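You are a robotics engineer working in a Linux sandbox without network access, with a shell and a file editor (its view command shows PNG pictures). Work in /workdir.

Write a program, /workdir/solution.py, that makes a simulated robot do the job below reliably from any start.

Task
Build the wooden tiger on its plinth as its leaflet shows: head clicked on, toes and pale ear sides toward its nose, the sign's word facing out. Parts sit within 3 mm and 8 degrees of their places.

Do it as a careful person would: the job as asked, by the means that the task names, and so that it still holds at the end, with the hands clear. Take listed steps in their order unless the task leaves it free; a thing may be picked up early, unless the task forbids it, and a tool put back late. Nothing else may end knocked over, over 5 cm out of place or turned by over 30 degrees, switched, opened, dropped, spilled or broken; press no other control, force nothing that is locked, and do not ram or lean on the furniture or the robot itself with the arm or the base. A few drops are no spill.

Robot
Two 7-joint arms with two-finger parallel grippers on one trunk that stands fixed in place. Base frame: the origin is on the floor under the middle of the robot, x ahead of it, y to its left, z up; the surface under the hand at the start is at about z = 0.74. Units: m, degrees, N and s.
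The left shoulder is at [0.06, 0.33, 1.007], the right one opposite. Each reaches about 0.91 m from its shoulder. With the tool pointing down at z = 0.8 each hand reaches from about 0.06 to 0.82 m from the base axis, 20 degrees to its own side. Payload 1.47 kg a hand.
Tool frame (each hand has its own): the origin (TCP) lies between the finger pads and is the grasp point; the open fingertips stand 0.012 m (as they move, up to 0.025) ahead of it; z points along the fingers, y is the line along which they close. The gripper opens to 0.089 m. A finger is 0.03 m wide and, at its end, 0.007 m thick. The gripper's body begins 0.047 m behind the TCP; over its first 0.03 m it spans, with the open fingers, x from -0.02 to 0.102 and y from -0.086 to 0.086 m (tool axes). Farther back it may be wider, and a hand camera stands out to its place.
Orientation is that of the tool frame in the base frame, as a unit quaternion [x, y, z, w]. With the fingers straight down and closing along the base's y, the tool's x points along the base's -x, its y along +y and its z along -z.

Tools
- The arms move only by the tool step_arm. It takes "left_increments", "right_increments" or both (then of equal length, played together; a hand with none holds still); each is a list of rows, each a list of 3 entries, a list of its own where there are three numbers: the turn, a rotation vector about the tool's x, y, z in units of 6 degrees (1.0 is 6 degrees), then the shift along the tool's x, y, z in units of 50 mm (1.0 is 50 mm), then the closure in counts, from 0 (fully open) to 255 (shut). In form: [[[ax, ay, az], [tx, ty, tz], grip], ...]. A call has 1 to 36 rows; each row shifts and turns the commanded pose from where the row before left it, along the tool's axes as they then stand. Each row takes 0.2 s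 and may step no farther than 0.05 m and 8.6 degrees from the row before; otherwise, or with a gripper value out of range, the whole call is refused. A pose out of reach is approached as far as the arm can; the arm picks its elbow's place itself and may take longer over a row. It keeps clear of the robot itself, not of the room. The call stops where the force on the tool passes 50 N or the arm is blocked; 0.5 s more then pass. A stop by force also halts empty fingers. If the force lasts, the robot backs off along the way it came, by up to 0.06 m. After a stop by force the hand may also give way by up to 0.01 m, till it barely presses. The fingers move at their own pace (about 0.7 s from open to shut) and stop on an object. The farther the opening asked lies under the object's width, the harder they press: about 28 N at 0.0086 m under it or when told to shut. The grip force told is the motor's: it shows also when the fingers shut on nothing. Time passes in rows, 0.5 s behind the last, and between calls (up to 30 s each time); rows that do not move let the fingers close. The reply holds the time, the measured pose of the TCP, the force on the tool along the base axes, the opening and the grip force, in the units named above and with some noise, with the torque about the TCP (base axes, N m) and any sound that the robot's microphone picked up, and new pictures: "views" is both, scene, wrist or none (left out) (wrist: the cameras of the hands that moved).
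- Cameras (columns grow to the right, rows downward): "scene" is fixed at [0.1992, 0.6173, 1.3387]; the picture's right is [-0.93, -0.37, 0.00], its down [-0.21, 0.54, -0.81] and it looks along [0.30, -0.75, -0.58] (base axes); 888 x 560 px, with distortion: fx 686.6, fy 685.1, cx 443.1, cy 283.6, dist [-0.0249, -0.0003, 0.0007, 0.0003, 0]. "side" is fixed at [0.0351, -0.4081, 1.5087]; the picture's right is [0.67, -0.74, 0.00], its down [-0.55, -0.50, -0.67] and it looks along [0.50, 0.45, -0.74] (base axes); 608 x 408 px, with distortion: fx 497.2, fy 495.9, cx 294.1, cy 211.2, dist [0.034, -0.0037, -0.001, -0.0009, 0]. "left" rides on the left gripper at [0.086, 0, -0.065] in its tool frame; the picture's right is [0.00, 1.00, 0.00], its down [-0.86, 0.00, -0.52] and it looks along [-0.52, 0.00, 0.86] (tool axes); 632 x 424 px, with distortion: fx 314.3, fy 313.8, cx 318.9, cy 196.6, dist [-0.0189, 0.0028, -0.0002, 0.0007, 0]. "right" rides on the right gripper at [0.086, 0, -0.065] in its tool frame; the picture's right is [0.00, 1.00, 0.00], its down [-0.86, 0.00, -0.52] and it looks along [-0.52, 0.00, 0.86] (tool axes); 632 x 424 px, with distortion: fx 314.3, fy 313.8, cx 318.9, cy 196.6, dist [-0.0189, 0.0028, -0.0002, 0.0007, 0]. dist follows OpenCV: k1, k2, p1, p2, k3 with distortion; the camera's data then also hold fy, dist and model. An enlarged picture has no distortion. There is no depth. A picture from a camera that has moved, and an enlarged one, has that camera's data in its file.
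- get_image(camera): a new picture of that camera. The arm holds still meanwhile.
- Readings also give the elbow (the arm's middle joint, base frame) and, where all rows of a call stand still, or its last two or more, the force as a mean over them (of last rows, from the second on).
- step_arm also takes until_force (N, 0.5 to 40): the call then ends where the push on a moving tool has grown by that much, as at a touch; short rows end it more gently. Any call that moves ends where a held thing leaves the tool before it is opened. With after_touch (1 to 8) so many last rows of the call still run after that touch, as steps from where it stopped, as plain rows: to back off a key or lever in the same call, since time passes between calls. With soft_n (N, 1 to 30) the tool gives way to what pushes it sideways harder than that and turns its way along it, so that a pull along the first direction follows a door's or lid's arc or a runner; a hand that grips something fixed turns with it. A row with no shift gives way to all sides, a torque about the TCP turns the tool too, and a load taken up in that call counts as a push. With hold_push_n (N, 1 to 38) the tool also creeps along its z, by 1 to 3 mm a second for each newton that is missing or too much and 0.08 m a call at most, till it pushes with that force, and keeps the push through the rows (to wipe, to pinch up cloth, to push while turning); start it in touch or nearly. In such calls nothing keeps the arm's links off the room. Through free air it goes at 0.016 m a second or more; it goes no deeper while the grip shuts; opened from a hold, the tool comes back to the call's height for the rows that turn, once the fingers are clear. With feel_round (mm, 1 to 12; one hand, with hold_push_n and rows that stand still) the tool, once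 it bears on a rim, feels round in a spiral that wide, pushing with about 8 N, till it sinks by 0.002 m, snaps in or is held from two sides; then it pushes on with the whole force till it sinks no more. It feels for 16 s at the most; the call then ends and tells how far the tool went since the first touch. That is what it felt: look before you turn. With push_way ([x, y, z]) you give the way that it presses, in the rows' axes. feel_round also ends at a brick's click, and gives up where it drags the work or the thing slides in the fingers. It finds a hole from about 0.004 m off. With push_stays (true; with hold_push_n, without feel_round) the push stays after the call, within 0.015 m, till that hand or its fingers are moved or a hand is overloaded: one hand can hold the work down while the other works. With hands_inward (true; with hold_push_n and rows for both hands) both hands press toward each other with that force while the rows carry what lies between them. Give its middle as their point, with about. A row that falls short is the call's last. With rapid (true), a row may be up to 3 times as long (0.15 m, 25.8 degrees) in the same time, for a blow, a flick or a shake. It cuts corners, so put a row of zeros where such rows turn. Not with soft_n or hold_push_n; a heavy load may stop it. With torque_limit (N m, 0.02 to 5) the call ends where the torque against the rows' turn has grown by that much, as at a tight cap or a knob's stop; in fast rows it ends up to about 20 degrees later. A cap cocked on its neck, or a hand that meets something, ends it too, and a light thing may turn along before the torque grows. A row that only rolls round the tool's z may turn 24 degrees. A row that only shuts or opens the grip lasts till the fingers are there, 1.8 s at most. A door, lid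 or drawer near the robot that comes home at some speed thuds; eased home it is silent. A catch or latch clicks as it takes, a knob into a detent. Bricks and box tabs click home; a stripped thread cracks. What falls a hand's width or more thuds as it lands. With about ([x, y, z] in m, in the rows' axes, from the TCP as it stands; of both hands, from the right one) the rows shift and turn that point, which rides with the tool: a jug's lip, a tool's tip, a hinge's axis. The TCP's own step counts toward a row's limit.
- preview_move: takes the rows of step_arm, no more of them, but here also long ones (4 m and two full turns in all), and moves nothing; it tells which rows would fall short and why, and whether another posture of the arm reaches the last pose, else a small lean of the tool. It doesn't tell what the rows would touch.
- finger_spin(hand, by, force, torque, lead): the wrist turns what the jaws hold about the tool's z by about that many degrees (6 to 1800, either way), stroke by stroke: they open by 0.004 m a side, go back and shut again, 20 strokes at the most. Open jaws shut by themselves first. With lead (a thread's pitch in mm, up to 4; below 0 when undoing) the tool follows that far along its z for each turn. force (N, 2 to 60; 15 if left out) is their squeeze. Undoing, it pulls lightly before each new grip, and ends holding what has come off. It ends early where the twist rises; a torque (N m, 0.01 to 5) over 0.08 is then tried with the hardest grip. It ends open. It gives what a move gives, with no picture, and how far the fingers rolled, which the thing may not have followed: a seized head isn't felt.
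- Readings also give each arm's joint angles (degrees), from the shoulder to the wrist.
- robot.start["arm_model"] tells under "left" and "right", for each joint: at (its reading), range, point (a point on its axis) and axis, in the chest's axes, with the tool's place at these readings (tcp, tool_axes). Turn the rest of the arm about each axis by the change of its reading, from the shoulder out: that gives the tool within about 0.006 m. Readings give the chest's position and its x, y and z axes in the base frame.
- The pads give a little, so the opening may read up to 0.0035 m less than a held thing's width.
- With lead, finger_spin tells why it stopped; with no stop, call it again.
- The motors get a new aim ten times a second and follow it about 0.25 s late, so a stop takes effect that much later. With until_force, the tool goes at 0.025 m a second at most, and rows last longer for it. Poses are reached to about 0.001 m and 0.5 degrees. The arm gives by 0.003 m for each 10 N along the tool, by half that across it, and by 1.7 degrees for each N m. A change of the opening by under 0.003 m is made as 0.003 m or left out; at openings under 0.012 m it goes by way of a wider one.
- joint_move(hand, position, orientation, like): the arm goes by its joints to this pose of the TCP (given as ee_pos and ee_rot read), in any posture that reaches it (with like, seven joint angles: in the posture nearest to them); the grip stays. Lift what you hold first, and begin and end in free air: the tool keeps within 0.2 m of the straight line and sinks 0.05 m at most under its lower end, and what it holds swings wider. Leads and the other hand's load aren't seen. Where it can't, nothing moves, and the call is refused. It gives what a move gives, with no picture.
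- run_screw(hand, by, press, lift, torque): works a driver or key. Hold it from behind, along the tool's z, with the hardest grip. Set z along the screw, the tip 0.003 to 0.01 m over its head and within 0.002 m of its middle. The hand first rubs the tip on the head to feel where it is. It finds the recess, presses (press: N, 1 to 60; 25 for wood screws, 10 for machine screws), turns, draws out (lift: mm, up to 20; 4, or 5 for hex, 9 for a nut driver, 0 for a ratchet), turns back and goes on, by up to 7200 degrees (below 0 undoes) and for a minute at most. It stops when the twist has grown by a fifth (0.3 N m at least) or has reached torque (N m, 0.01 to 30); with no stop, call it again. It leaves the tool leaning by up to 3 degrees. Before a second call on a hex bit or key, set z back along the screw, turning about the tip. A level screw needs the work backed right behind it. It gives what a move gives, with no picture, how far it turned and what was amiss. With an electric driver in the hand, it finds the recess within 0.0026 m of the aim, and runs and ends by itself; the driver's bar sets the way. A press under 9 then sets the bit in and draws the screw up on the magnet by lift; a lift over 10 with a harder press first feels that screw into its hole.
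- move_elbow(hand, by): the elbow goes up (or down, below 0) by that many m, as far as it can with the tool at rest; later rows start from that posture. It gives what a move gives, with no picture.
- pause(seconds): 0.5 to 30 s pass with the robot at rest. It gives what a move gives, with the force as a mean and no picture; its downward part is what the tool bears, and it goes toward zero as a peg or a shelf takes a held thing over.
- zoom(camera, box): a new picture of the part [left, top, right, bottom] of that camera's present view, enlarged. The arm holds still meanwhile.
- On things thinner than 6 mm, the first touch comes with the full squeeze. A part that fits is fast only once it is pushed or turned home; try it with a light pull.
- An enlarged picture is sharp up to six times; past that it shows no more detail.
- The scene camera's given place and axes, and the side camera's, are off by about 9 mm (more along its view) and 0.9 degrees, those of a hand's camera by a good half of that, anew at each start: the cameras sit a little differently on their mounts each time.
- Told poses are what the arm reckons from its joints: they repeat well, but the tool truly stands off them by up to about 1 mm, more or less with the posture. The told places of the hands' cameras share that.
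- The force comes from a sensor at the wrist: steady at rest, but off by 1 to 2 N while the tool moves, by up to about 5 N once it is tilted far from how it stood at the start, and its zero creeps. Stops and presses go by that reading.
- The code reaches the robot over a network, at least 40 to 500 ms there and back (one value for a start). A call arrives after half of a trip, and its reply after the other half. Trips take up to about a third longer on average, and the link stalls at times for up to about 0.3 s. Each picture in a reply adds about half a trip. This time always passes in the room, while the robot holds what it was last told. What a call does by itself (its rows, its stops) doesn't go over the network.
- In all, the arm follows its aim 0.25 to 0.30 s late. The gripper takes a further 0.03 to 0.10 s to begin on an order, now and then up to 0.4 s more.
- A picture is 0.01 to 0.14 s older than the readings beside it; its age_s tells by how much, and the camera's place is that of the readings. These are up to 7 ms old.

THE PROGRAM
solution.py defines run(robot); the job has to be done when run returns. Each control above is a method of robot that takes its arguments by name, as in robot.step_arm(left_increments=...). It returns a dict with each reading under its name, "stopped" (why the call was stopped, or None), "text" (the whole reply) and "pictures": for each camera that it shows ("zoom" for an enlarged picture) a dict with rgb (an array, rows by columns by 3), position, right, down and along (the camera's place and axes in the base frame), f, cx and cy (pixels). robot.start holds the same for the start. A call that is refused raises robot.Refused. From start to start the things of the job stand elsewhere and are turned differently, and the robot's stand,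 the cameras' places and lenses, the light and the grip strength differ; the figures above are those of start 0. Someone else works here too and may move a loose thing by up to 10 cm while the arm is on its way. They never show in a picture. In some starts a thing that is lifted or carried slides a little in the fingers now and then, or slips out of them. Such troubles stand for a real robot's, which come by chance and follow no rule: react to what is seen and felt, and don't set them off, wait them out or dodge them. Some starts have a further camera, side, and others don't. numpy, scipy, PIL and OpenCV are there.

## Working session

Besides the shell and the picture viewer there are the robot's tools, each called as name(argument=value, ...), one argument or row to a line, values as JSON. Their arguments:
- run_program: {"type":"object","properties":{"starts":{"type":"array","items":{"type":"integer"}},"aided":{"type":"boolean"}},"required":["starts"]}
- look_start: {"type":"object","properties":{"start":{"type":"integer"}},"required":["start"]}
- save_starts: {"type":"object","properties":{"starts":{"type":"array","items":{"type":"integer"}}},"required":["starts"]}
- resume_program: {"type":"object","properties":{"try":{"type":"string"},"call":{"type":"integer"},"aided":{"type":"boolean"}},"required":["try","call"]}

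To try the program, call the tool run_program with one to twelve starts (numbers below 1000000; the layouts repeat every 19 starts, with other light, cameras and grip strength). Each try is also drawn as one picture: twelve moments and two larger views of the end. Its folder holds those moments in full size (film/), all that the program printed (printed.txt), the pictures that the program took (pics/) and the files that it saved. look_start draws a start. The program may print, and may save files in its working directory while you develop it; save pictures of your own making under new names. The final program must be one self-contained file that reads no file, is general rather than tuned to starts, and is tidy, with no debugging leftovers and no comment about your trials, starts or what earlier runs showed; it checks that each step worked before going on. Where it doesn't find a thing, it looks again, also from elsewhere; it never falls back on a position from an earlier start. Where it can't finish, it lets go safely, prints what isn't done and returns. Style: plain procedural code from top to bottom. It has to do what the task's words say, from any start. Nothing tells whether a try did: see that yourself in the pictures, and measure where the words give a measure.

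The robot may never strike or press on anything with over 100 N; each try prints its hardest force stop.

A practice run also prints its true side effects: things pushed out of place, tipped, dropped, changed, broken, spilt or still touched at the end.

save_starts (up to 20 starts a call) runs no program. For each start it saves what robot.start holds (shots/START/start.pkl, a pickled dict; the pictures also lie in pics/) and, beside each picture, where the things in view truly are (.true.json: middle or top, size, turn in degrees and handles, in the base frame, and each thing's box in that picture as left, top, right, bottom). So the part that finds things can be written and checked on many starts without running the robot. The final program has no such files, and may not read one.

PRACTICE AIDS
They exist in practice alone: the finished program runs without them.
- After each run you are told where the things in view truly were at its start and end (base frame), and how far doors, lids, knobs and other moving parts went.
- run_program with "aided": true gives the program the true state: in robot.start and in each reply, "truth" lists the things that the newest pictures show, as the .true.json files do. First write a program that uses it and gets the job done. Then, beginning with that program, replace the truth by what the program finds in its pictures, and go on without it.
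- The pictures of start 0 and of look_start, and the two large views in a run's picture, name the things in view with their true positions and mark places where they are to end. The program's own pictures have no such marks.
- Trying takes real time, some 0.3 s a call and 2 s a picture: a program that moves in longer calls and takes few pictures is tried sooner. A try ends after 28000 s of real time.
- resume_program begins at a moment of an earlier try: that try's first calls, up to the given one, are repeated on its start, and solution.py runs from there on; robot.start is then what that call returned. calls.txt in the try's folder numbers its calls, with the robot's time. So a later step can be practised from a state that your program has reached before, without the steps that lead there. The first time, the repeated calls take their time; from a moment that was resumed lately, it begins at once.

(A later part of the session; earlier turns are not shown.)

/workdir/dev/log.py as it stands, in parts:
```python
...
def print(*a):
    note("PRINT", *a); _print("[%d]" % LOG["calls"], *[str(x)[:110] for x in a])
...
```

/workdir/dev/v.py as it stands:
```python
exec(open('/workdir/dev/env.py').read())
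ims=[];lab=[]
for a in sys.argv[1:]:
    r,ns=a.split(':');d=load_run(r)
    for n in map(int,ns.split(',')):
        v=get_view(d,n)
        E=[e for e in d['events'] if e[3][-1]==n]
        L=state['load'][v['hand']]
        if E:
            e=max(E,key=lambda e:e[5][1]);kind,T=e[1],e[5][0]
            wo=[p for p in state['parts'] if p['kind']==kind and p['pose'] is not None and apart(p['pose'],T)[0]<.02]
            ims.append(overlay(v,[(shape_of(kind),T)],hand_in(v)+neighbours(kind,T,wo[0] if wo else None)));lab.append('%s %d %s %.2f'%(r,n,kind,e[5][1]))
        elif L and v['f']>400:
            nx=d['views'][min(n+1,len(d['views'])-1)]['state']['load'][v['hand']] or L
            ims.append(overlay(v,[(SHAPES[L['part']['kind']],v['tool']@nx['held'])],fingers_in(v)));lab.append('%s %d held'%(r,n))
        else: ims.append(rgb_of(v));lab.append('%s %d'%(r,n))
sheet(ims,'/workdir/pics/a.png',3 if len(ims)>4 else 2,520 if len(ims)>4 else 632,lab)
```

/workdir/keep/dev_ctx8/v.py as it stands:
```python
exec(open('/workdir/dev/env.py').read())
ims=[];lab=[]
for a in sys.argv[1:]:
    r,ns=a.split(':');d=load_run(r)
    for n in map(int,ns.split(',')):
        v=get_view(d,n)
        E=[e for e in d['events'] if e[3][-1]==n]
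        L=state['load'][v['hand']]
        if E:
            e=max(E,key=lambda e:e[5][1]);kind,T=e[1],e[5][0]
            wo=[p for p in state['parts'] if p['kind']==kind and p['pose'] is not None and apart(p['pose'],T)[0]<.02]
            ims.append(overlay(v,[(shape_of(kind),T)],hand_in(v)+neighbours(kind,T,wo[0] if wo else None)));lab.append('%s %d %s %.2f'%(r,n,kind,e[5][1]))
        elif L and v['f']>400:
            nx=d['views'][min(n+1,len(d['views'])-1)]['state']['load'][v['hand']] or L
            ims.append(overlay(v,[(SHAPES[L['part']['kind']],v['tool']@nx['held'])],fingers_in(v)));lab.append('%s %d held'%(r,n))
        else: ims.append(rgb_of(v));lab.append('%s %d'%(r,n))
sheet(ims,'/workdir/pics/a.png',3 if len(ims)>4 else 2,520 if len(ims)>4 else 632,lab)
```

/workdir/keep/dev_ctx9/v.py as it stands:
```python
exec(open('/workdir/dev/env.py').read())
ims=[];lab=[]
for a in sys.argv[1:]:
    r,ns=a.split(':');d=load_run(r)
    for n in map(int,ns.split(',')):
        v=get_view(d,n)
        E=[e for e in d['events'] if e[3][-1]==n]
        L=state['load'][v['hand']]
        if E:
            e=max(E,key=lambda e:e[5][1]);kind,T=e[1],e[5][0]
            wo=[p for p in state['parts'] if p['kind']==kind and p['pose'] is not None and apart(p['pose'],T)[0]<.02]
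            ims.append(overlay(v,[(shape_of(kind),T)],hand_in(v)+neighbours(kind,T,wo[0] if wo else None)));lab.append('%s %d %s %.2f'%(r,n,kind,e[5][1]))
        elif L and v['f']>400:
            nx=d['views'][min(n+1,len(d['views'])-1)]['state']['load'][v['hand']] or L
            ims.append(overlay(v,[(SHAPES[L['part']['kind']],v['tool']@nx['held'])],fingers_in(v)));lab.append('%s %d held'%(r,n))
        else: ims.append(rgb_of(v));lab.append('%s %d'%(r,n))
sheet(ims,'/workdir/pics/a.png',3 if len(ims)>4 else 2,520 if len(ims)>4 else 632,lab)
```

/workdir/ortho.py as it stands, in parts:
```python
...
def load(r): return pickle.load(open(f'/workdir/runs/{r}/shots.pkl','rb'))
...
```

```bash
cd /workdir; cat dev/p8_build.py
```

```text
# ---------------------------------------------------------------- handling

def look_in_hand(hand, reach):
    """Measure how the held part sits in the fingers, where it may have slid or swung.

    Tells whether it is as the picture shows, as far as other parts let it be seen.
    """
    load = state["load"][hand]
    kind, T = load["part"]["kind"], tool(hand) @ load["held"]
    view = snap(hand, np.r_[outline_of(kind, T), outline_of(kind, shifted(T, -reach * Z))])
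    others, down = fingers_in(view) + neighbours(kind, T), -view["tool"][2, :3] * (1, 0, 1)
    if support(view, SHAPES[kind], T, others)[1] < 0.3 * support(view, SHAPES[kind], T, fingers_in(view))[1]:
        return True
    stiffness, pads = prior((0.003, 0.0005, 0.003), (1.5, 5, 4)), (fingertip(load["width"]) - 0.006) * Z

    def fitted(start, within=0.001):
        held = fit(SHAPES[kind], [(view, view["tool"], others)], start, stiffness, within)
        return held, *support(view, SHAPES[kind], view["tool"] @ held, others)
    stayed, moved = fitted(load["held"]), [fitted(load["held"], reach)]
    if max(stayed[1], moved[0][1]) < SURE_FIT:
        moved += [fitted(nudged(load["held"], np.r_[drop * down, np.radians(angle) * Y], pads), reach)
                  for angle, drop in grid((0, -15, 15, -35, 35), (0, 0.008))[1:]]
    held, share, _ = max((found for found in moved if found[1] > stayed[1] + 0.03), key=merit, default=stayed)
    if kind == "sign":
        held, share, _ = fitted(inverse(view["tool"]) @ by_its_word(view, view["tool"] @ held, others))
    if share < (0.42 if kind == "ruff" else 0.55):
        return False
    load["held"] = held
    return True


def take(hand, part, grasp, way, others=()):
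    """Close the fingers on a part, coming at it against the direction way and steering by pictures.

    A grasp that fails keeps a higher cost, so that others get their turn.
    """
    kind, views = part["kind"], []
    grasp["cost"] += 1
    set_fingers(hand, grasp["opening"])
    outside = shifted(part["pose"] @ grasp["tool"], way * STAND_OFF)
    travel(hand, outside)
    try:
        for reach, least in ((0.006, 0.5 if kind in ("ear", "sign") else GOOD_FIT), (0.002, 0.45)):
            views.append(snap(hand, outline_of(kind, part["pose"])))
            part["pose"] = measure(part, views, reach, least, sink=0.004 if others else 0.0015, others=others)
            G = part["pose"] @ grasp["tool"]
            G = shifted(G, max(0, 0.0015 - clearance(finger_shape(grasp["width"]), G, np.zeros((0, 3)))) * Z)
            if len(views) == 1:
                outside = shifted(G, way * STAND_OFF)
                slide(hand, shifted(G, way * 0.045))
            met = apart(tool(hand), G)[0] > 0.0008 and slide(hand, G, 0.005, touch=True, until_force=7)["stopped"]
            if apart(tool(hand), G)[0] > (0.003 if met else 0.006):
                raise Mishap(f"the fingers met something on their way to the {kind}")
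        held = inverse(tool(hand)) @ part["pose"]
        gap = set_fingers(hand, 0)
        if not -0.0055 < gap - grasp["width"] < 0.003:
            raise Mishap(f"the fingers did not close on the {kind} as they should")
    except Mishap:
        set_fingers(hand, grasp["opening"])
        slide(hand, outside, 0.02)
        raise
    grasp["cost"] -= 1
    held = shifted(held, -(held @ grasp["tool"])[1, 3] * Y)
    state["load"][hand] = {"part": part, "held": held, "width": gap, "opening": grasp["opening"], "misses": 0}
    part["pose"] = None


def let_go(hand, way):
    """Open the fingers and back off along a direction."""
    load, state["load"][hand] = state["load"][hand], None
    set_fingers(hand, load["opening"])
    slide(hand, shifted(tool(hand), way * STAND_OFF), 0.02)


def measure_left(hand, part, reach, **options):
    """Note the pose of a part that a hand has let go of, from where the hand is if the part shows from there."""
    kind, T = part["kind"], part["pose"]
    hidden = shown(planned_view(hand, tool(hand)), kind, T, neighbours(kind, T, part)) < 0.3
    view = hidden and look_at(kind, T, part) or snap(hand, outline_of(kind, T))
    part["pose"] = measure(part, [view], reach, **options)


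def lower_and_let_go(hand):
    """Leave the held part on whatever lies under it."""
    slide(hand, shifted(tool(hand), (state["table"] - tool(hand)[2, 3]) * Z), 0.005, touch=True, until_force=4)
    let_go(hand, Z)


def present_grasp(hand):
    load = state["load"][hand]
    return {"tool": inverse(load["held"]), "width": load["width"], "opening": load["opening"], "clean": True}


def set_aside(hand):
    """Put the held part down on a free piece of the table."""
    load = state["load"][hand]
    part = load["part"]
    T = plan_setting_down(hand, present_grasp(hand), part["kind"])
    if T is None:
        raise Mishap(f"there is no free place for the {part['kind']}")
    park(other(hand))
    carry(hand, shifted(T, 0.04 * Z) @ inverse(load["held"]))
    if look_in_hand(hand, 0.005):
        slide(hand, shifted(T, 0.025 * Z) @ inverse(load["held"]), 0.01)
    slide(hand, shifted(T, -0.01 * Z) @ inverse(load["held"]), 0.0015, touch=True, until_force=4)
    part["pose"] = T
    let_go(hand, Z)
    measure_left(hand, part, 0.006)


def pass_over(giver, goal):
    """Pass the held part to the other hand, in a grasp that suits its goal. Tells whether there was a way to."""
    taker, load = other(giver), state["load"][giver]
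    part = load["part"]
    for _ in range(3):
        plan = plan_passing(part["kind"], [(0, (giver, present_grasp(giver)))], goal)
        if plan is None:
            return False
        *_, grasp, T = plan
        planned = load["held"]
        park(taker)
        carry(giver, T @ inverse(planned))
        if not look_in_hand(giver, 0.005):
            return False
        if passing_cost(part["kind"], present_grasp(giver), grasp) < np.inf and apart(planned, load["held"])[1] < 10:
            break
    part["pose"] = tool(giver) @ load["held"]
    try:
        take(taker, part, grasp, -(part["pose"] @ grasp["tool"])[:3, 2],
             [(body, tool(giver)) for body in PALM + finger_shape(load["width"])])
    finally:
        part["pose"] = None
    let_go(giver, -tool(giver)[:3, 2])
    return True


# ---------------------------------------------------------------- building

# Where to tap for a hole that is not quite at its measured place, in two rounds: close round it, then farther out.
TAPS = (ring(0.0008, 0)[[0, 12, 4, 16, 8, 20]], ring(0.0015, 0)[1::2])


def goal_of(step):
    _, host, place, _ = STEPS[step]
    return part_called(host)["pose"] @ pose(np.array(place) / 1000)


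def built(step):
    return next((part for part in state["parts"] if part["step"] == step), None)


def in_place(step, T):
    """Whether a part is in its place, allowing for the error of a single look. An unclicked head stands proud."""
    middle = bounds(STEPS[step][0]).mean(0)
    off = apply(T, middle) - apply(goal_of(step), middle)
    angle = lean(T[:3, 2]) if step == RUFF else apart(T, goal_of(step))[1]
    return np.linalg.norm(off[:2]) < 0.0045 and abs(off[2]) < 0.003 and angle < 7


def suits(hand, step):
    """Whether a hand can put its part in place as it holds it now."""
    grasp, goal = present_grasp(hand), goal_of(step)
    return slant(grasp, goal) < 52 and station(STEPS[step][0], goal, spare=0.005)(hand, grasp) < np.inf


def sighting_place(hand, G, host):
    """A tool pose near G, and away from the table's edges, from which the held part hides little of its host."""
    kind, points = host["kind"], thinned(obstacles())
    others, near = neighbours(kind, host["pose"], host), posture(hand, G)
    options = []
    for shift in grid((-0.12, -0.08, -0.04, 0, 0.04), (-0.12, -0.06, 0, 0.06, 0.12), (0.01, 0.04, 0.07)):
        stance = shifted(G, about(Z, heading(G[:3, 0])) @ shift)
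        seen = shown(planned_view(hand, stance), kind, host["pose"], others)
        risk = max(0, edge_risk(stance[:3, 3]) - edge_risk(G[:3, 3]))
        options.append((2 * np.linalg.norm(shift) + risk - np.sqrt(seen) + max(0, 0.5 - seen), stance))

    def further(stance):
        angles = posture(hand, stance, near)
        return np.inf if angles is None else 60 * max(0, 0.02 - swing_clearance(hand, angles, angles, points))
    return next((stance for _, stance in cheapest(options, further)), G)


def settle(hand, T):
    """Move the held part to a pose, and on till its foot stands truly there."""
    held = state["load"][hand]["held"]
    for _ in range(4):
        slide(hand, T @ inverse(held), 0.003)
        if np.linalg.norm(((tool(hand) @ held) - T)[:2, 3]) < 0.00025:
            break


def press(hand, force):
    """Push straight down up to a force, which the arm meets with about a millimetre of give for each newton."""
    return slide(hand, shifted(tool(hand), -(0.001 * force + 0.002) * Z), 0.001, touch=True, until_force=force)


def correct_depth(hand, excess):
    """Note that the held part hangs lower than it seemed to. Pictures err along the camera's line of sight."""
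    load = state["load"][hand]
    T = tool(hand) @ load["held"]
    sight = sight_line(planned_view(hand, tool(hand)), T[:3, 3])
    way = np.r_[sight[:2] / max(sight[2], np.linalg.norm(sight[:2])), 1]
    load["held"] = inverse(tool(hand)) @ shifted(T, -excess * way)


def push_home(hand, step, taps):
    """Lower the held part into its place, tapping round for it where it lands on the rim. Tells whether it went in."""
    goal, load, depth = goal_of(step), state["load"][hand], STEPS[step][3] / 1000
    inside = depth - (0.0017 if step == HEAD else 0.0035)

    def height():
        return (tool(hand) @ load["held"] - goal)[2, 3]

    def tap(offset, top):
        aim = goal @ pose(offset)
        settle(hand, shifted(aim, (top + 0.002) * Z))
        slide(hand, shifted(aim, -0.003 * Z) @ inverse(load["held"]), 0.0007, touch=True, until_force=4)
    tap(0 * Z, depth)
    if depth + 0.0018 < height() < depth + 0.009:
        correct_depth(hand, height() - depth - 0.0007)
        tap(0 * Z, height())
    for offset in taps:
        if height() > inside:
            tap(offset, max(height(), depth))
    if step != HEAD and 0.001 < height() < inside:
        press(hand, 8)
    return height() < (inside if step == HEAD else 0.003)


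def click_head(hand, force):
    """Press the head on with the shut fingertips, since it would slide in a grip. Tells whether it clicked."""
    head = part_called("head")
    across = head["pose"][:3, :3] @ X * np.sign(tool(hand)[:3, 0] @ head["pose"][:3, 0])
    top = apply(head["pose"], (0, 0, bounds("head")[1, 2] + fingertip(0)))
    G = pose(top, downward(heading(across)))
    travel(hand, shifted(G, 0.05 * Z))
    set_fingers(hand, 0)
    slide(hand, shifted(G, 0.006 * Z), 0.01)
    slide(hand, shifted(G, -0.006 * Z), 0.001, touch=True, until_force=4)
    replies = [press(hand, force), slide(hand, shifted(G, 0.06 * Z), 0.01)]
    set_fingers(hand, OPEN)
    return any("snap" in str(reply.get("heard")) for reply in replies)


def leave(hand, step, reach=0.004, sink=0.003):
    """Let go of a part in its place, and measure how it sits there."""
    part = state["load"][hand]["part"]
    part["pose"] = goal_of(step)
    let_go(hand, Z)
    measure_left(hand, part, reach, sink=sink)


def leave_head(hand):
    """Let go of the head and click it on, with more force if it does not click at once. Tells whether it clicked."""
    head = state["load"][hand]["part"]
    press(hand, 11)
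    leave(hand, HEAD, 0.008, 0.008)
    clicked = click_head(hand, 26)
    if not clicked:
        head["pose"] = goal_of(HEAD)
        measure_left(hand, head, 0.008, sink=0.008)
        clicked = click_head(hand, 38)
    head["pose"] = goal_of(HEAD)
    measure_left(hand, head, 0.004, sink=0.003)
    return clicked


def leave_tail(hand):
    """Let go of the tail, and take it again to set it upright if it leans.

    It is heavy at the back, and stays upright if it is let go pressed down and to the front of its hole.
    """
    tail, grasp, axes = state["load"][hand]["part"], dict(present_grasp(hand), cost=0), goal_of(TAIL)[:3, :3]
    for again in range(3):
        if again:
            take(hand, tail, grasp, Z)
            held = state["load"][hand]["held"]
            slide(hand, pose((tool(hand) @ held)[:3, 3], axes) @ inverse(held), 0.001)
        slide(hand, shifted(tool(hand), axes @ (-0.0025, 0, -0.0025)), 0.0007)
        leave(hand, TAIL)
        if not in_place(TAIL, tail["pose"]) or tail["pose"][:3, 2] @ axes[:, 0] < np.radians(1.8):
            break


def mount(hand, step):
    """Put the held part in its place, and see that it sits there."""
    kind, host_kind, _, depth = STEPS[step]
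    load, host, views = state["load"][hand], part_called(host_kind), []
    part = load["part"]

    def over(height):
        return shifted(goal_of(step), (depth / 1000 + height) * Z) @ inverse(load["held"])
    park(other(hand))
    carry(hand, sighting_place(hand, over(0.02), host))
    for reach in (0.006, 0.003):
        if not look_in_hand(hand, reach) or not suits(hand, step):
            load["misses"] += 1
            return
        views.insert(0, snap(hand, outline_of(host_kind, host["pose"])))
        set_pose(host, measure(host, views, reach, 0.5, tilt=0.5))
        if len(views) == 1:
            travel(hand, over(0.012))
    if not push_home(hand, step, TAPS[load["misses"] % 2]):
        load["misses"] += 1
        slide(hand, over(0.02), 0.005)
        return
    clicked = False
    if step == HEAD:
        clicked = leave_head(hand)
    elif step == TAIL:
        leave_tail(hand)
    else:
        leave(hand, step)
    if not clicked and not in_place(step, part["pose"]):
        raise Mishap(f"the {kind} does not sit in its place")
    part["step"] = step
    set_pose(part, part["pose"])


def loose():
    return [part for part in located() if part["step"] is None and part["kind"] not in BASES]


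def litter():
    """The loose parts that have fallen onto the plinth, the topmost first."""
    plinth, found = part_called("plinth")["pose"], []
    for part in loose() if plinth is not None else ():
        local = apply(inverse(plinth) @ part["pose"], SKINS[part["kind"]])
        if (np.abs(local[:, :2]) < bounds("plinth")[1, :2]).all(1).any():
            found.append(part)
    return sorted(found, key=lambda part: -middle_of(part["kind"], part["pose"])[2])


def blocked(step):
    """Whether a fallen part lies where a step's part has to go."""
    return any(clearance(SHAPES[STEPS[step][0]], shifted(goal_of(step), lift * Z), outline) < 0.004
               for outline in [apply(part["pose"], SKINS[part["kind"]]) for part in litter()] for lift in (0, 0.03))


def fetch(step):
    """Pick up the part for a step, but first whatever has fallen onto the plinth."""
    kind = None if step is None else STEPS[step][0]
    for parts in [[part] for part in litter()] + [[part for part in loose() if part["kind"] == kind]]:
        plans = [(plan, part) for part in parts
                 if (plan := plan_transfer(part, goal_of(step) if part["kind"] == kind else None))]
        if plans:
            (_, hand, grasp), part = min(plans, key=lambda pair: pair[0][0])
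            park(other(hand))
            take(hand, part, grasp, Z)
            slide(hand, shifted(tool(hand), 0.02 * Z), 0.01)
            return
    raise Mishap(f"there is no way to take up the {kind or 'fallen part'}")


def holder():
    return next((hand for hand in HANDS if state["load"][hand]), None)


def advance(step):
    """Do the next thing that a step needs, or with no step, clear the plinth."""
    hand = holder()
    load = state["load"].get(hand)
    if load is None:
        fetch(step)
    elif step is None or load["part"]["kind"] != STEPS[step][0] or load["misses"] > 3 or blocked(step):
        set_aside(hand)
    elif suits(hand, step):
        mount(hand, step)
    elif not (look_in_hand(hand, 0.005) and pass_over(hand, goal_of(step))):
        set_aside(hand)


def confirm(part):
    """Look whether a part is still where it was and faces the same way. Forget its place if it has gone."""
    kind = part["kind"]
    view = None if part["pose"] is None else look_at(kind, part["pose"], part)
    if view is not None:
        near = measure(part, [view], 0.005, 0, sink=0.002)
        T, share, _ = best_twin(kind, near, view, part, 1.15)
        if share < GOOD_FIT or part["step"] is not None and not sits(part["step"], T):
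            part["step"] = None
        set_pose(part, T if share >= GOOD_FIT else None)


def sits(step, T):
    """Whether a part is on the tiger, as far as a look from afar can tell."""
    distance, angle = apart(T, built(step)["pose"], bounds(STEPS[step][0]).mean(0))
    return distance < 0.007 and (step == RUFF or angle < 9)


def inspect():
    """Look over the tiger, but for the parts that later ones hold down."""
    for step in reversed(range(len(STEPS))):
        if built(step) and not (step in LEGS and built(BODY) or step in (BODY, RUFF) and built(HEAD)):
            confirm(built(step))


def adopt():
    """Count the loose parts that are found sitting in their places as put on."""
    for step, (kind, host, *_) in enumerate(STEPS):
        if not built(step) and not missing(["plinth"]) and (host == "plinth" or part_called(host)["step"] is not None):
            for part in located():
                if part["kind"] == kind and part["step"] is None and in_place(step, part["pose"]):
                    part["step"] = step
                    set_pose(part, part["pose"])


def find_base(base, volumes, spare):
    """Find the plinth or the stand. If it shows nowhere, it is still in its place, under something that fell."""
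    last = base["pose"]
    confirm(base)
    find_standing([[base["kind"]]], volumes, spare)
    if base["pose"] is None:
        set_pose(base, last)


def take_stock():
    """Find out where every part is, and look again from elsewhere for those that are missing."""
    for hand in 2 * HANDS:
        if tool(hand)[2, 3] < 0.99:
            slide(hand, raised(tool(hand), 1.0), touch=True)
    for variant in range(3):
        views = survey(variant)
        state["calibrated"] = state["calibrated"] or set_up_cameras(views)
        if not state["calibrated"]:
            continue
        map_clutter(views)
        volumes, spare = colour_volumes(views), 3 + 4 * variant
        for kind in BASES:
            find_base(part_called(kind), volumes, spare)
        if variant == 0:
            for part in loose():
                confirm(part)
            inspect()
        find_in_stand()
        if "background" in state and missing():
            find_fallen(views, volumes)
        find_standing(SEARCH_ORDER, volumes, spare)
        map_clutter(views)
        if "background" not in state:
            state["background"] = strange_volume(views)
        if not missing():
            break
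    adopt()


def next_step():
    """The first step that is still to do and has its part at hand, or None. The head and all under it come first."""
    for step, (kind, *_) in enumerate(STEPS):
        if not built(step):
            unused = [part for part in state["parts"] if part["kind"] == kind and part["step"] is None]
            if len(unused) > len(missing([kind])) and not missing(["plinth"]):
                return step
            if step <= HEAD:
                break
    return None


def begin(robot):
    start = robot.start
    state.clear()
    state.update(
        robot=robot, readings=dict(start), table=0.74, clutter=np.zeros((0, 3)), calibrated=False, mishaps=0,
        chest=pose(start["chest position"], np.transpose(start["chest axes"])),
        arm={hand: {key: np.array(value, float) for key, value in start["arm_model"][hand].items()} for hand in HANDS},
        camera=dict.fromkeys(HANDS, CAMERA), offset=dict.fromkeys(HANDS, np.eye(4)), opening=dict.fromkeys(HANDS, OPEN),
        counts=dict.fromkeys(HANDS, 0), load=dict.fromkeys(HANDS),
        parts=[{"kind": kind, "pose": None, "step": None} for kind in BASES + tuple(step[0] for step in STEPS)])
    state["lens"] = {hand: make_view(hand, start["pictures"][hand]) for hand in HANDS}


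def finish():
    """Put down what the hands still hold, take them clear and say what is not done."""
    for hand, action in itertools.product(HANDS, (set_aside, lower_and_let_go, park)):
        try:
            if state["load"][hand] or action is park:
                action(hand)
        except Mishap as what:
            print(f"At the end, {what}.")
    undone = [STEPS[step][0] for step in range(len(STEPS)) if not built(step)]
    print(f"Not put on: {', '.join(undone)}." if undone else "The tiger is built.")


def run(robot):
    begin(robot)
    unsure = True
    for _ in range(120):
        try:
            if unsure:
                take_stock()
                unsure = False
            if next_step() is None and not litter() and not holder():
                break
            advance(next_step())
            if next_step() is None and not holder():
                inspect()
                unsure = bool(missing())
        except Mishap as what:
            print(f"Taking stock, since {what}.")
            unsure, state["mishaps"] = True, state["mishaps"] + 1
            if holder():
                state["load"][holder()]["misses"] += 1
            if state["mishaps"] > 12:
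                break
    finish()
```

View /workdir/pics/a.png

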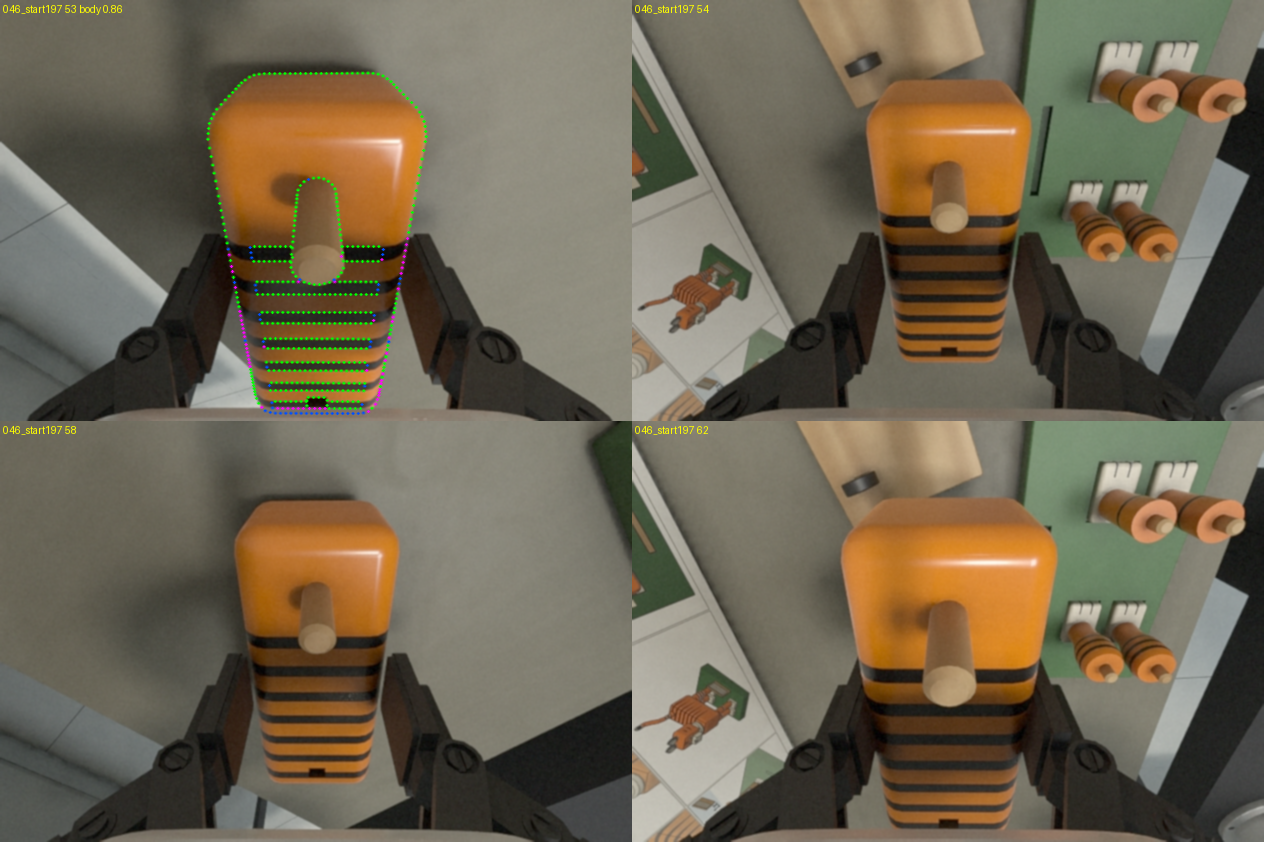

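```bash
cd /workdir; export OMP_NUM_THREADS=1; cat dev/log.py | head -150; cat /tmp/pv.py
```

```text
# ======== practice logging only
import pickle, time, copy, traceback, resource
LOG = dict(events=[], views=[], lines=[], calls=0, t0=time.time())
def note(*a):
    LOG["lines"].append("[%d %.0fs] " % (LOG["calls"], state["readings"]["time"]) + " ".join(str(x) for x in a))
def f1(v, n=1): return "(" + " ".join("%.*f" % (n, x) for x in np.ravel(v)) + ")"
def dd(A, B, kind=None):
    m = bounds(kind).mean(0) if kind else np.zeros(3)
    return f1((apply(B, m) - apply(A, m)) * 1e3) + f1(np.degrees(turn_vector(B[:3, :3] @ A[:3, :3].T)))
def frozen():
    return copy.deepcopy({k: v for k, v in state.items() if k not in ("robot", "readings", "lens", "clutter", "bare", "background", "midst")})
def wrapped(name):
    def deco(w):
        orig = globals()[name]
        globals()[name] = lambda *a, **k: w(orig, *a, **k)
    return deco
@wrapped("call")
def _(o, name, **k):
    try: r = o(name, **k)
    except Exception as e: note("REFUSED", name, k if name != "step_arm" else "", [f1(reading(h, "joint angles"), 0) for h in HANDS], e); raise
    LOG["calls"] += 1
    if r.get("truth"): LOG["truth"] = r["truth"]
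    if name == "step_arm":
        h = "left" if "left_increments" in k else "right"
        opt = {a[:7]: b for a, b in k.items() if "incr" not in a and a != "push_way"}
        if opt and opt != {"until_f": 7} or r["stopped"] or r.get("heard"):
            extra = [l for l in r["text"].split("\n") if not l.startswith(("time", "left", "right", "chest", "stopped in"))]
            note("   ", h[0], opt, "rel", f1((tool(h)[:3, 3] - LOG.get("home", 0)) * 1e3), "F", f1(reading(h, "ft_force")), f1(reading(h, "torque"), 2), "gap", r[h + "_finger_gap"], "TOUCH" if "as much as was asked" in (r["stopped"] or "") else (r["stopped"] or "")[17:120], extra or "")
    elif r.get("stopped") or r.get("heard"): note("STOP", name, r["stopped"], r.get("heard"), [f1(tool(h)[:3, 3] * 1e3, 0) for h in HANDS])
    return r
@wrapped("make_view")
def _(o, hand, picture):
    v = o(hand, picture); v["n"] = len(LOG["views"])
    LOG["views"].append(dict(hand=hand, pic=dict(picture, rgb=cv2.imencode(".png", picture["rgb"])[1]), state=frozen(), readings={k: v for k, v in state["readings"].items() if k.startswith(("left", "right", "time"))}, call=LOG["calls"], view=v if len(LOG["views"]) < 12 else dict(tool=v["tool"]), truth=LOG.get("truth")))
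    return v
@wrapped("refit")
def _(o, kind, T, views, reach, *a, **k):
    r = o(kind, T, views, reach, *a, **k)
    LOG["events"].append(("refit", kind, T, [v["n"] for v in views], reach, r))
    if not LOG.get("quiet"): note("  refit", kind, [v["n"] for v in views], dd(T, r[0], kind), "%.2f %d" % r[1:])
    return r
@wrapped("identify")
def _(o, guesses):
    n, before = len(LOG["events"]), len(missing()); LOG["quiet"] = True
    try: o(guesses)
    finally: LOG["quiet"] = False
    E = LOG["events"][n:]
    if E:
        best = max(E[-24:], key=lambda e: (e[5][1] - .45) * e[5][2]); rivals = [e for e in E if e[1] != best[1] or apart(e[5][0], best[5][0])[1] > 15 and best[1] != "ruff"]
        rv = max(rivals, key=lambda e: (e[5][1] - .45) * e[5][2]) if rivals else None
        note("identify", best[1], best[3], len(E) - 1, f1(middle_of(best[1], best[5][0]) * 1e3, 0), "yaw %.0f" % heading(best[5][0][:3, 0]), "%.2f %d" % best[5][1:], "rival %s %.2f %d" % (rv[1], *rv[5][1:]) if rv else "", "OK" if len(missing()) < before else "rejected")
@wrapped("search_round")
def _(o, centre, radius):
    n = len(LOG["views"]); before = [p for p in missing()]; LOG["best"] = []; r = o(centre, radius)
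    got = [p for p in before if p["pose"] is not None]
    if len(LOG["views"]) > n: note("search", f1(centre * 1e3, 0), "r %.0f" % (radius * 1e3), list(range(n, len(LOG["views"]))), r, LOG["best"], [(p["kind"], f1(middle_of(p["kind"], p["pose"]) * 1e3, 0), f1(p["pose"][2, :3], 2)) for p in got])
    return r
@wrapped("best_free_fit")
def _(o, kind, guesses, views):
    R = o(kind, guesses, views)
    for r in [R]:
        LOG["best"].append("%s %.2f" % (kind, r[1]))
        for v in views: LOG["events"].append(("refit", kind, r[0], [v["n"]], 0, (r[0], r[1] + .0001 * len(views), 0)))
    return R
@wrapped("measure")
def _(o, part, views, *a, **k):
    if LOG.get("quiet"): return o(part, views, *a, **k)
    n = len(LOG["events"]); LOG["quiet"] = True; T = part["pose"]
    try: return o(part, views, *a, **k)
    finally:
        LOG["quiet"] = False; E = LOG["events"][n:]; b = max(E, key=lambda e: e[5][1] + .04 * (e is E[0]))
        note("  measure", part["kind"], b[3], dd(T, b[5][0], part["kind"]), "%.2f %d" % b[5][1:], "x%d" % len(E) if len(E) > 1 else "")
@wrapped("confirm")
def _(o, part):
    n = len(LOG["events"]); LOG["quiet"] = True; T, step = part["pose"], part["step"]
    try: return o(part)
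    finally:
        LOG["quiet"] = False; E = LOG["events"][n:]
        if E: note("  confirm", part["kind"], step, E[0][3], "GONE" if part["pose"] is None else dd(T, part["pose"], part["kind"]), " ".join("%.2f/%d" % e[5][1:] for e in E[-len(twins(part["kind"])):][:4]), "UNBUILT" if step != part["step"] else "")
        elif T is not None: note("  confirm", part["kind"], "NO VIEW")
@wrapped("set_up_cameras")
def _(o, views):
    LOG["quiet"] = True; r = o(views); LOG["quiet"] = False
    note("cameras", r, "table %.1f" % (state["table"] * 1e3)); return r
@wrapped("support")
def _(o, *a):
    r = o(*a); LOG.setdefault("shares", []).append(r[0]); return r
@wrapped("look_in_hand")
def _(o, hand, *a):
    L = state["load"][hand]; A = L["held"]; LOG["shares"] = []
    try: return o(hand, *a)
    finally: note("  in hand", [len(LOG["views"]) - 1], dd(A, L["held"], L["part"]["kind"]), "%.2f" % max(LOG["shares"][2:], default=-1), "x%d" % len(LOG["shares"][2:]))
@wrapped("take")
def _(o, hand, part, grasp, *a):
    note("take", hand, part["kind"], f1(grasp["tool"][:3, 3] * 1e3, 0), "slant %.0f" % slant(grasp, part["pose"]), "cost %.1f" % grasp["cost"])
    o(hand, part, grasp, *a); note("  gap %.1f of %.1f" % (state["opening"][hand] * 1e3, grasp["width"] * 1e3))
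@wrapped("push_home")
def _(o, hand, step, *a):
    home = goal_of(step) @ inverse(state["load"][hand]["held"]); note("push", STEPS[step][0], "home", f1(home[:3, 3] * 1e3)); LOG["home"] = home[:3, 3]
    r = o(hand, step, *a); note("  pushed", STEPS[step][0], dd(home, tool(hand))); return r
@wrapped("mount")
def _(o, hand, step):
    o(hand, step); G = goal_of(step); p = built(step)
    if p: note("MOUNTED", step, STEPS[step][0], dd(np.eye(4), inverse(G) @ p["pose"], p["kind"]))
@wrapped("set_aside")
def _(o, hand): note("SET ASIDE", hand); o(hand)
@wrapped("pass_over")
def _(o, hand, goal): note("PASS", hand); r = o(hand, goal); note("  passed", r); return r
@wrapped("plan_transfer")
def _(o, part, goal):
    t = time.process_time(); r = o(part, goal); note("  plan", part["kind"], r and "%.1f" % r[0], "cpu %.0f" % (time.process_time() - t)); return r
@wrapped("follow")
def _(o, hand, poses, **k):
    if state["load"][hand] and len(poses) > 3 and not k and np.linalg.norm((poses[-1] - poses[0])[:2, 3]) > .02:
        r = o(hand, poses); note("  low way", f1([(G[2, 3] - poses[0][2, 3]) * 1e3 for G in poses], 0), "off", dd(poses[-1], tool(hand))); return r
    return o(hand, poses, **k)
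@wrapped("correct_depth")
def _(o, hand, e): note("  DEPTH %.1f" % (e * 1e3)); o(hand, e)
@wrapped("find_way")
def _(o, hand, goal):
    r = o(hand, goal)
    if r[0] < 0.015: note("  tight way", hand, "%.0f" % (r[0] * 1e3))
    return r
def audit(hand, what, places):
    L = state["load"][hand]
    if not L: return
    d = 12 - 100 * state["midst"].query(np.array(places)[:, :2])[0]; k = d.argmin()
    if d[k] < 8: note("  EDGE", what, L["part"]["kind"], "in %.0f (ends %.0f %.0f)" % (d[k], d[0], d[-1]), f1(np.array(places[k]) * 1e3, 0))
@wrapped("follow")
def _(o, hand, poses, **k):
    if len(poses) > 1 and apart(tool(hand), poses[-1])[0] > .03: audit(hand, "follow", [G[:3, 3] for G in [tool(hand)] + poses])
    return o(hand, poses, **k)
@wrapped("move")
def _(o, hand, name, /, touch=False, **k):
    if name == "joint_move": audit(hand, "swing", [chain(hand, a)[2][:3, 3] for a in np.linspace(reading(hand, "joint angles"), k["like"], 15)])
    return o(hand, name, touch, **k)
_print = print
def print(*a):
    note("PRINT", *a); _print("[%d]" % LOG["calls"], *[str(x)[:110] for x in a])
@wrapped("run")
def _(o, robot):
    try: o(robot)
    except Exception: note(traceback.format_exc()); _print(traceback.format_exc()[-400:])
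    finally:
        for v in LOG["views"]: v["tool"] = v.pop("view")["tool"]
        open("log.txt", "w").write("\n".join(LOG["lines"]) + "\n")
        pickle.dump(dict(readings={k: v for k, v in state["readings"].items() if k.startswith(("left", "right", "time"))}, views=LOG["views"], events=LOG["events"], state=dict(frozen(), clutter=state["clutter"], bare=state.get("bare"), background=state.get("background")), start={k: v for k, v in robot.start.items() if k != "pictures"}), open("log.pkl", "wb"))
        _print("built", sum(p["step"] is not None for p in state["parts"]), "calls", LOG["calls"], "cpu %.0f" % time.process_time(), "MB %d" % (resource.getrusage(0).ru_maxrss / 1024))
exec(open('/workdir/dev/env.py').read())
import json
from PIL import Image
run=sys.argv[1];want=sys.argv[2].split(',')
calls=[l.split() for l in open(f'/workdir/runs/{run}/calls.txt')]
pc=[c for c in calls if c[-1] in('zoom','get_image')]
F=sorted([f for f in glob.glob(f'/workdir/runs/{run}/pics/*.png') if not f.split('/')[-1].startswith('000')],key=lambda f:int(f.split('/')[-1].split('_')[0]))
print(len(pc),len(F))
ims=[];lab=[]
for c,f in zip(pc,F):
    if c[0] in want:
        j=json.load(open(f[:-3]+'json'));A=Rotation.from_matrix(np.transpose([j['right'],j['down'],j['along']])).as_matrix()
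        T=pose(j['position'],A)@inverse(CAMERA);print(c[0],f.split('/')[-1],T[:3,3]*1e3,heading(T[:3,0]),lean(-T[:3,2]))
        ims.append(np.array(Image.open(f).convert('RGB')));lab.append(c[0])
sheet(ims,'/workdir/pics/a.png',3,520,lab)
```

```bash
cd /workdir; python - <<'EOF'
import re,glob
rows=[]
for f in sorted(glob.glob('runs/0[234]*_start*/log.txt')):
    kind=None
    for l in open(f):
        m=re.search(r'take (left|right) ([a-z ]+) \(',l)
        if m: kind=m.group(2)
        m=re.search(r'in hand \[(\d+)\] \(([-\d. ]+)\)\(([-\d. ]+)\) ([\d.]+)',l)
        if m:
            d=[float(x) for x in m.group(2).split()]; a=[float(x) for x in m.group(3).split()]; s=float(m.group(4))
            n=sum(x*x for x in d)**.5
            if n>4 or s<0.42: rows.append((f.split('/')[1],kind,m.group(1),d,a,s))
last=None
for r in rows:
    if r[:2]!=last: print(r)
    last=r[:2]
print(len(glob.glob('runs/0[234]*_start*/log.txt')))
EOF
```

```text
('020_start20', 'head', '68', [-0.2, -0.0, 4.1], [0.0, 0.6, 0.4], 0.84)
('020_start25', 'sign', '103', [0.0, 0.0, 0.0], [0.0, 0.0, 0.0], 0.32)
('022_start107', 'body', '56', [-0.1, -0.1, 5.7], [-0.1, -0.3, -0.1], 0.89)
('023_start108', 'front leg', '26', [-0.7, -0.0, -4.0], [0.0, 0.8, 0.1], 0.82)
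('023_start108', 'ruff', '61', [-0.1, 0.2, -4.2], [-0.3, 0.4, 0.3], 0.82)
('023_start109', 'sign', '105', [-5.0, -0.7, 5.0], [0.7, 2.7, 1.5], 0.8)
('023_start110', 'hind leg', '40', [-0.6, -0.0, -4.4], [-0.1, -0.3, 0.1], 0.93)
('023_start110', 'head', '68', [-1.0, 0.2, 7.9], [-0.2, -3.2, 0.3], 0.91)
('023_start110', 'tail', '109', [0.8, 0.2, 4.5], [-0.2, 3.0, -0.7], 0.57)
('023_start112', 'head', '76', [0.0, 0.0, 0.0], [0.0, 0.0, 0.0], 0.3)
('023_start112', 'sign', '121', [-3.4, 0.1, 9.9], [-0.7, -0.0, -0.1], 0.73)
('024_start116', 'head', '68', [0.0, 0.0, 5.4], [0.0, -2.4, -0.2], 0.98)
('024_start117', 'body', '60', [-0.2, -0.0, 6.5], [-0.0, 0.1, 0.0], 0.89)
('024_start118', 'ruff', '67', [3.0, -0.0, -5.7], [0.2, -1.0, -0.0], 0.85)
('024_start123', 'front leg', '26', [0.0, 0.0, 0.0], [0.0, 0.0, 0.0], 0.19)
('024_start123', 'sign', '245', [-1.0, 0.0, 4.1], [-0.0, 0.4, 0.2], 0.96)
('025_start119', 'body', '54', [0.3, 0.0, 6.8], [-0.1, 0.1, -0.0], 0.87)
('025_start119', 'head', '68', [0.0, 0.0, 0.0], [0.0, 0.0, 0.0], 0.36)
('025_start123', 'body', '54', [-1.9, 0.0, 5.7], [0.0, -0.4, 0.1], 0.89)
('030_start150', 'head', '68', [0.1, 0.0, 4.1], [-0.2, 1.3, -0.3], 0.85)
('030_start152', 'sign', '101', [-1.6, 0.1, 4.8], [0.4, -0.4, 0.3], 0.97)
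('038_start166', 'sign', '105', [-1.7, 0.3, 4.0], [-0.1, -0.7, 0.4], 0.96)
('039_start170', 'head', '92', [0.0, 0.0, 0.0], [0.0, 0.0, 0.0], 0.31)
('039_start171', 'ruff', '87', [-0.1, -0.1, -4.3], [0.1, -0.2, -0.1], 0.78)
('039_start171', 'head', '108', [-0.7, 0.1, 4.4], [-0.3, -2.0, 0.1], 0.96)
('039_start172', 'body', '78', [-0.8, -0.1, 5.2], [-0.0, -0.1, 0.5], 0.87)
('039_start174', 'ear', '83', [-0.4, -0.1, 4.3], [1.2, 0.9, -0.0], 0.89)
('046_start197', 'body', '54', [0.0, 0.0, 0.0], [0.0, 0.0, 0.0], 0.27)
79
```

```bash
cd /workdir; export OMP_NUM_THREADS=1; cat > /tmp/q.py <<'EOF'
exec(open('/workdir/dev/env.py').read())
import pickle
L=pickle.load(open('/workdir/runs/046_start197/log.pkl','rb'))
for n in (46,48,50,51,52,53,54,58,59,60,61,62):
    v=L['views'][n]; r=v['readings']; print(n,v['call'],v['hand'],np.round(v['tool'][:3,3]*1e3,1),r['left_ft_force'],r['left_torque'],r['left_finger_gap'],r['left_grip_force'])
for p in L['views'][52]['state']['parts']:
    if p['pose'] is not None: print(p['kind'],p['step'],np.round(p['pose'][:3,3]*1e3))
EOF
python /tmp/q.py; grep -n -A3 -E "in hand \[(76|68|92|26|103)\] \(0.0 0.0 0.0\)" runs/023_start112/log.txt runs/025_start119/log.txt runs/039_start170/log.txt runs/024_start123/log.txt runs/020_start25/log.txt | cut -c1-160; python dev/v.py 023_start112:76 025_start119:68 039_start170:92 024_start123:26
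```

```text
46 131 left [386.9 250.7 798.5] [0.0, -0.2, 0.6] [0.03, 0.0, -0.01] 0.0429 0.0
48 140 left [372.1 -25.3 909.6] [0.0, -0.2, 0.3] [0.05, 0.01, 0.0] 0.0275 28.4
50 145 left [374.1 -25.6 831.1] [0.0, -0.2, 0.6] [0.05, 0.01, 0.0] 0.0275 28.1
51 153 left [374.8 -26.1 888.8] [0.4, -0.5, 0.5] [0.1, 0.05, -0.01] 0.0429 0.1
52 156 left [556.  251.3 854.3] [0.1, -0.5, 0.7] [0.09, 0.03, 0.0] 0.0699 0.0
53 159 left [557.6 253.6 782.8] [0.3, -0.1, 0.9] [0.04, 0.06, 0.01] 0.0699 0.0
54 165 left [475.6 -78.7 895.5] [0.2, -0.1, -1.4] [0.03, 0.02, 0.0] 0.0559 27.5
58 171 left [459.5 170.4 822.6] [0.6, -0.5, -1.6] [0.08, 0.08, 0.0] 0.0559 27.2
59 175 left [459.  170.3 883.8] [0.2, -0.3, 0.3] [0.06, 0.03, 0.0] 0.0705 0.1
60 178 left [455.2 174.5 856.7] [0.4, -0.3, 0.4] [0.06, 0.07, 0.0] 0.0705 0.1
61 181 left [455.9 174.7 782.4] [0.5, -0.2, 0.5] [0.05, 0.08, 0.0] 0.0705 0.0
62 187 left [474.5 -79.  894.9] [0.5, 0.0, -1.2] [0.01, 0.08, 0.0] 0.0559 27.8
plinth None [369. -72. 738.]
stand None [ 509. -172.  736.]
front leg 1 [ 367. -127.  752.]
front leg 0 [ 333. -125.  753.]
hind leg 2 [341. -29. 752.]
hind leg 3 [374. -32. 752.]
body None [556. 252. 735.]
ruff None [ 346. -272.  740.]
head None [487. -16. 736.]
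ear None [ 523. -113.  742.]
ear None [ 532. -162.  742.]
tail None [ 560. -256.  746.]
sign None [ 481. -177.  739.]
runs/023_start112/log.txt:129:[246 437s]   in hand [76] (0.0 0.0 0.0)(0.0 0.0 0.0) 0.30
runs/023_start112/log.txt-130-[247 437s]   in hand [77] (0.0 0.0 0.0)(0.0 0.0 0.0) 0.30
runs/023_start112/log.txt-131-[248 437s]   in hand [78] (0.0 0.0 0.0)(0.0 0.0 0.0) 0.30
runs/023_start112/log.txt-132-[249 437s]   in hand [79] (0.0 0.0 0.0)(0.0 0.0 0.0) 0.30
--
runs/025_start119/log.txt:116:[238 477s]   in hand [68] (0.0 0.0 0.0)(0.0 0.0 0.0) 0.36 x11
runs/025_start119/log.txt-117-[239 477s]   in hand [69] (0.0 0.0 0.0)(0.0 0.0 0.0) 0.36 x11
runs/025_start119/log.txt-118-[240 477s]   in hand [70] (0.0 0.0 0.0)(0.0 0.0 0.0) 0.35 x11
runs/025_start119/log.txt-119-[241 477s]   in hand [71] (0.0 0.0 0.0)(0.0 0.0 0.0) 0.35 x11
--
runs/039_start170/log.txt:139:[294 615s]   in hand [92] (0.0 0.0 0.0)(0.0 0.0 0.0) 0.31 x11
runs/039_start170/log.txt-140-[295 615s]   in hand [93] (0.0 0.0 0.0)(0.0 0.0 0.0) 0.31 x11
runs/039_start170/log.txt-141-[296 615s]   in hand [94] (0.0 0.0 0.0)(0.0 0.0 0.0) 0.31 x11
runs/039_start170/log.txt-142-[297 615s]   in hand [95] (0.0 0.0 0.0)(0.0 0.0 0.0) 0.31 x11
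--
runs/024_start123/log.txt:23:[57 113s]   in hand [26] (0.0 0.0 0.0)(0.0 0.0 0.0) 0.19
runs/024_start123/log.txt-24-[58 113s]   in hand [27] (0.0 0.0 0.0)(0.0 0.0 0.0) 0.18
runs/024_start123/log.txt-25-[59 113s]   in hand [28] (0.0 0.0 0.0)(0.0 0.0 0.0) 0.18
runs/024_start123/log.txt-26-[60 113s]   in hand [29] (0.0 0.0 0.0)(0.0 0.0 0.0) 0.18
--
runs/020_start25/log.txt:198:[388 608s]   in hand [103] (0.0 0.0 0.0)(0.0 0.0 0.0) 0.32
runs/020_start25/log.txt-199-[393 615s]   in hand [104] (-0.0 0.1 0.0)(0.1 0.1 0.1) 0.70
runs/020_start25/log.txt-200-[394 615s]   measure plinth [105] (-0.3 -0.1 -0.7)(0.0 0.2 0.0) 0.81 710 x6
runs/020_start25/log.txt-201-[398 623s]   in hand [106] (0.0 0.0 0.0)(0.0 0.0 0.0) -1.00
```

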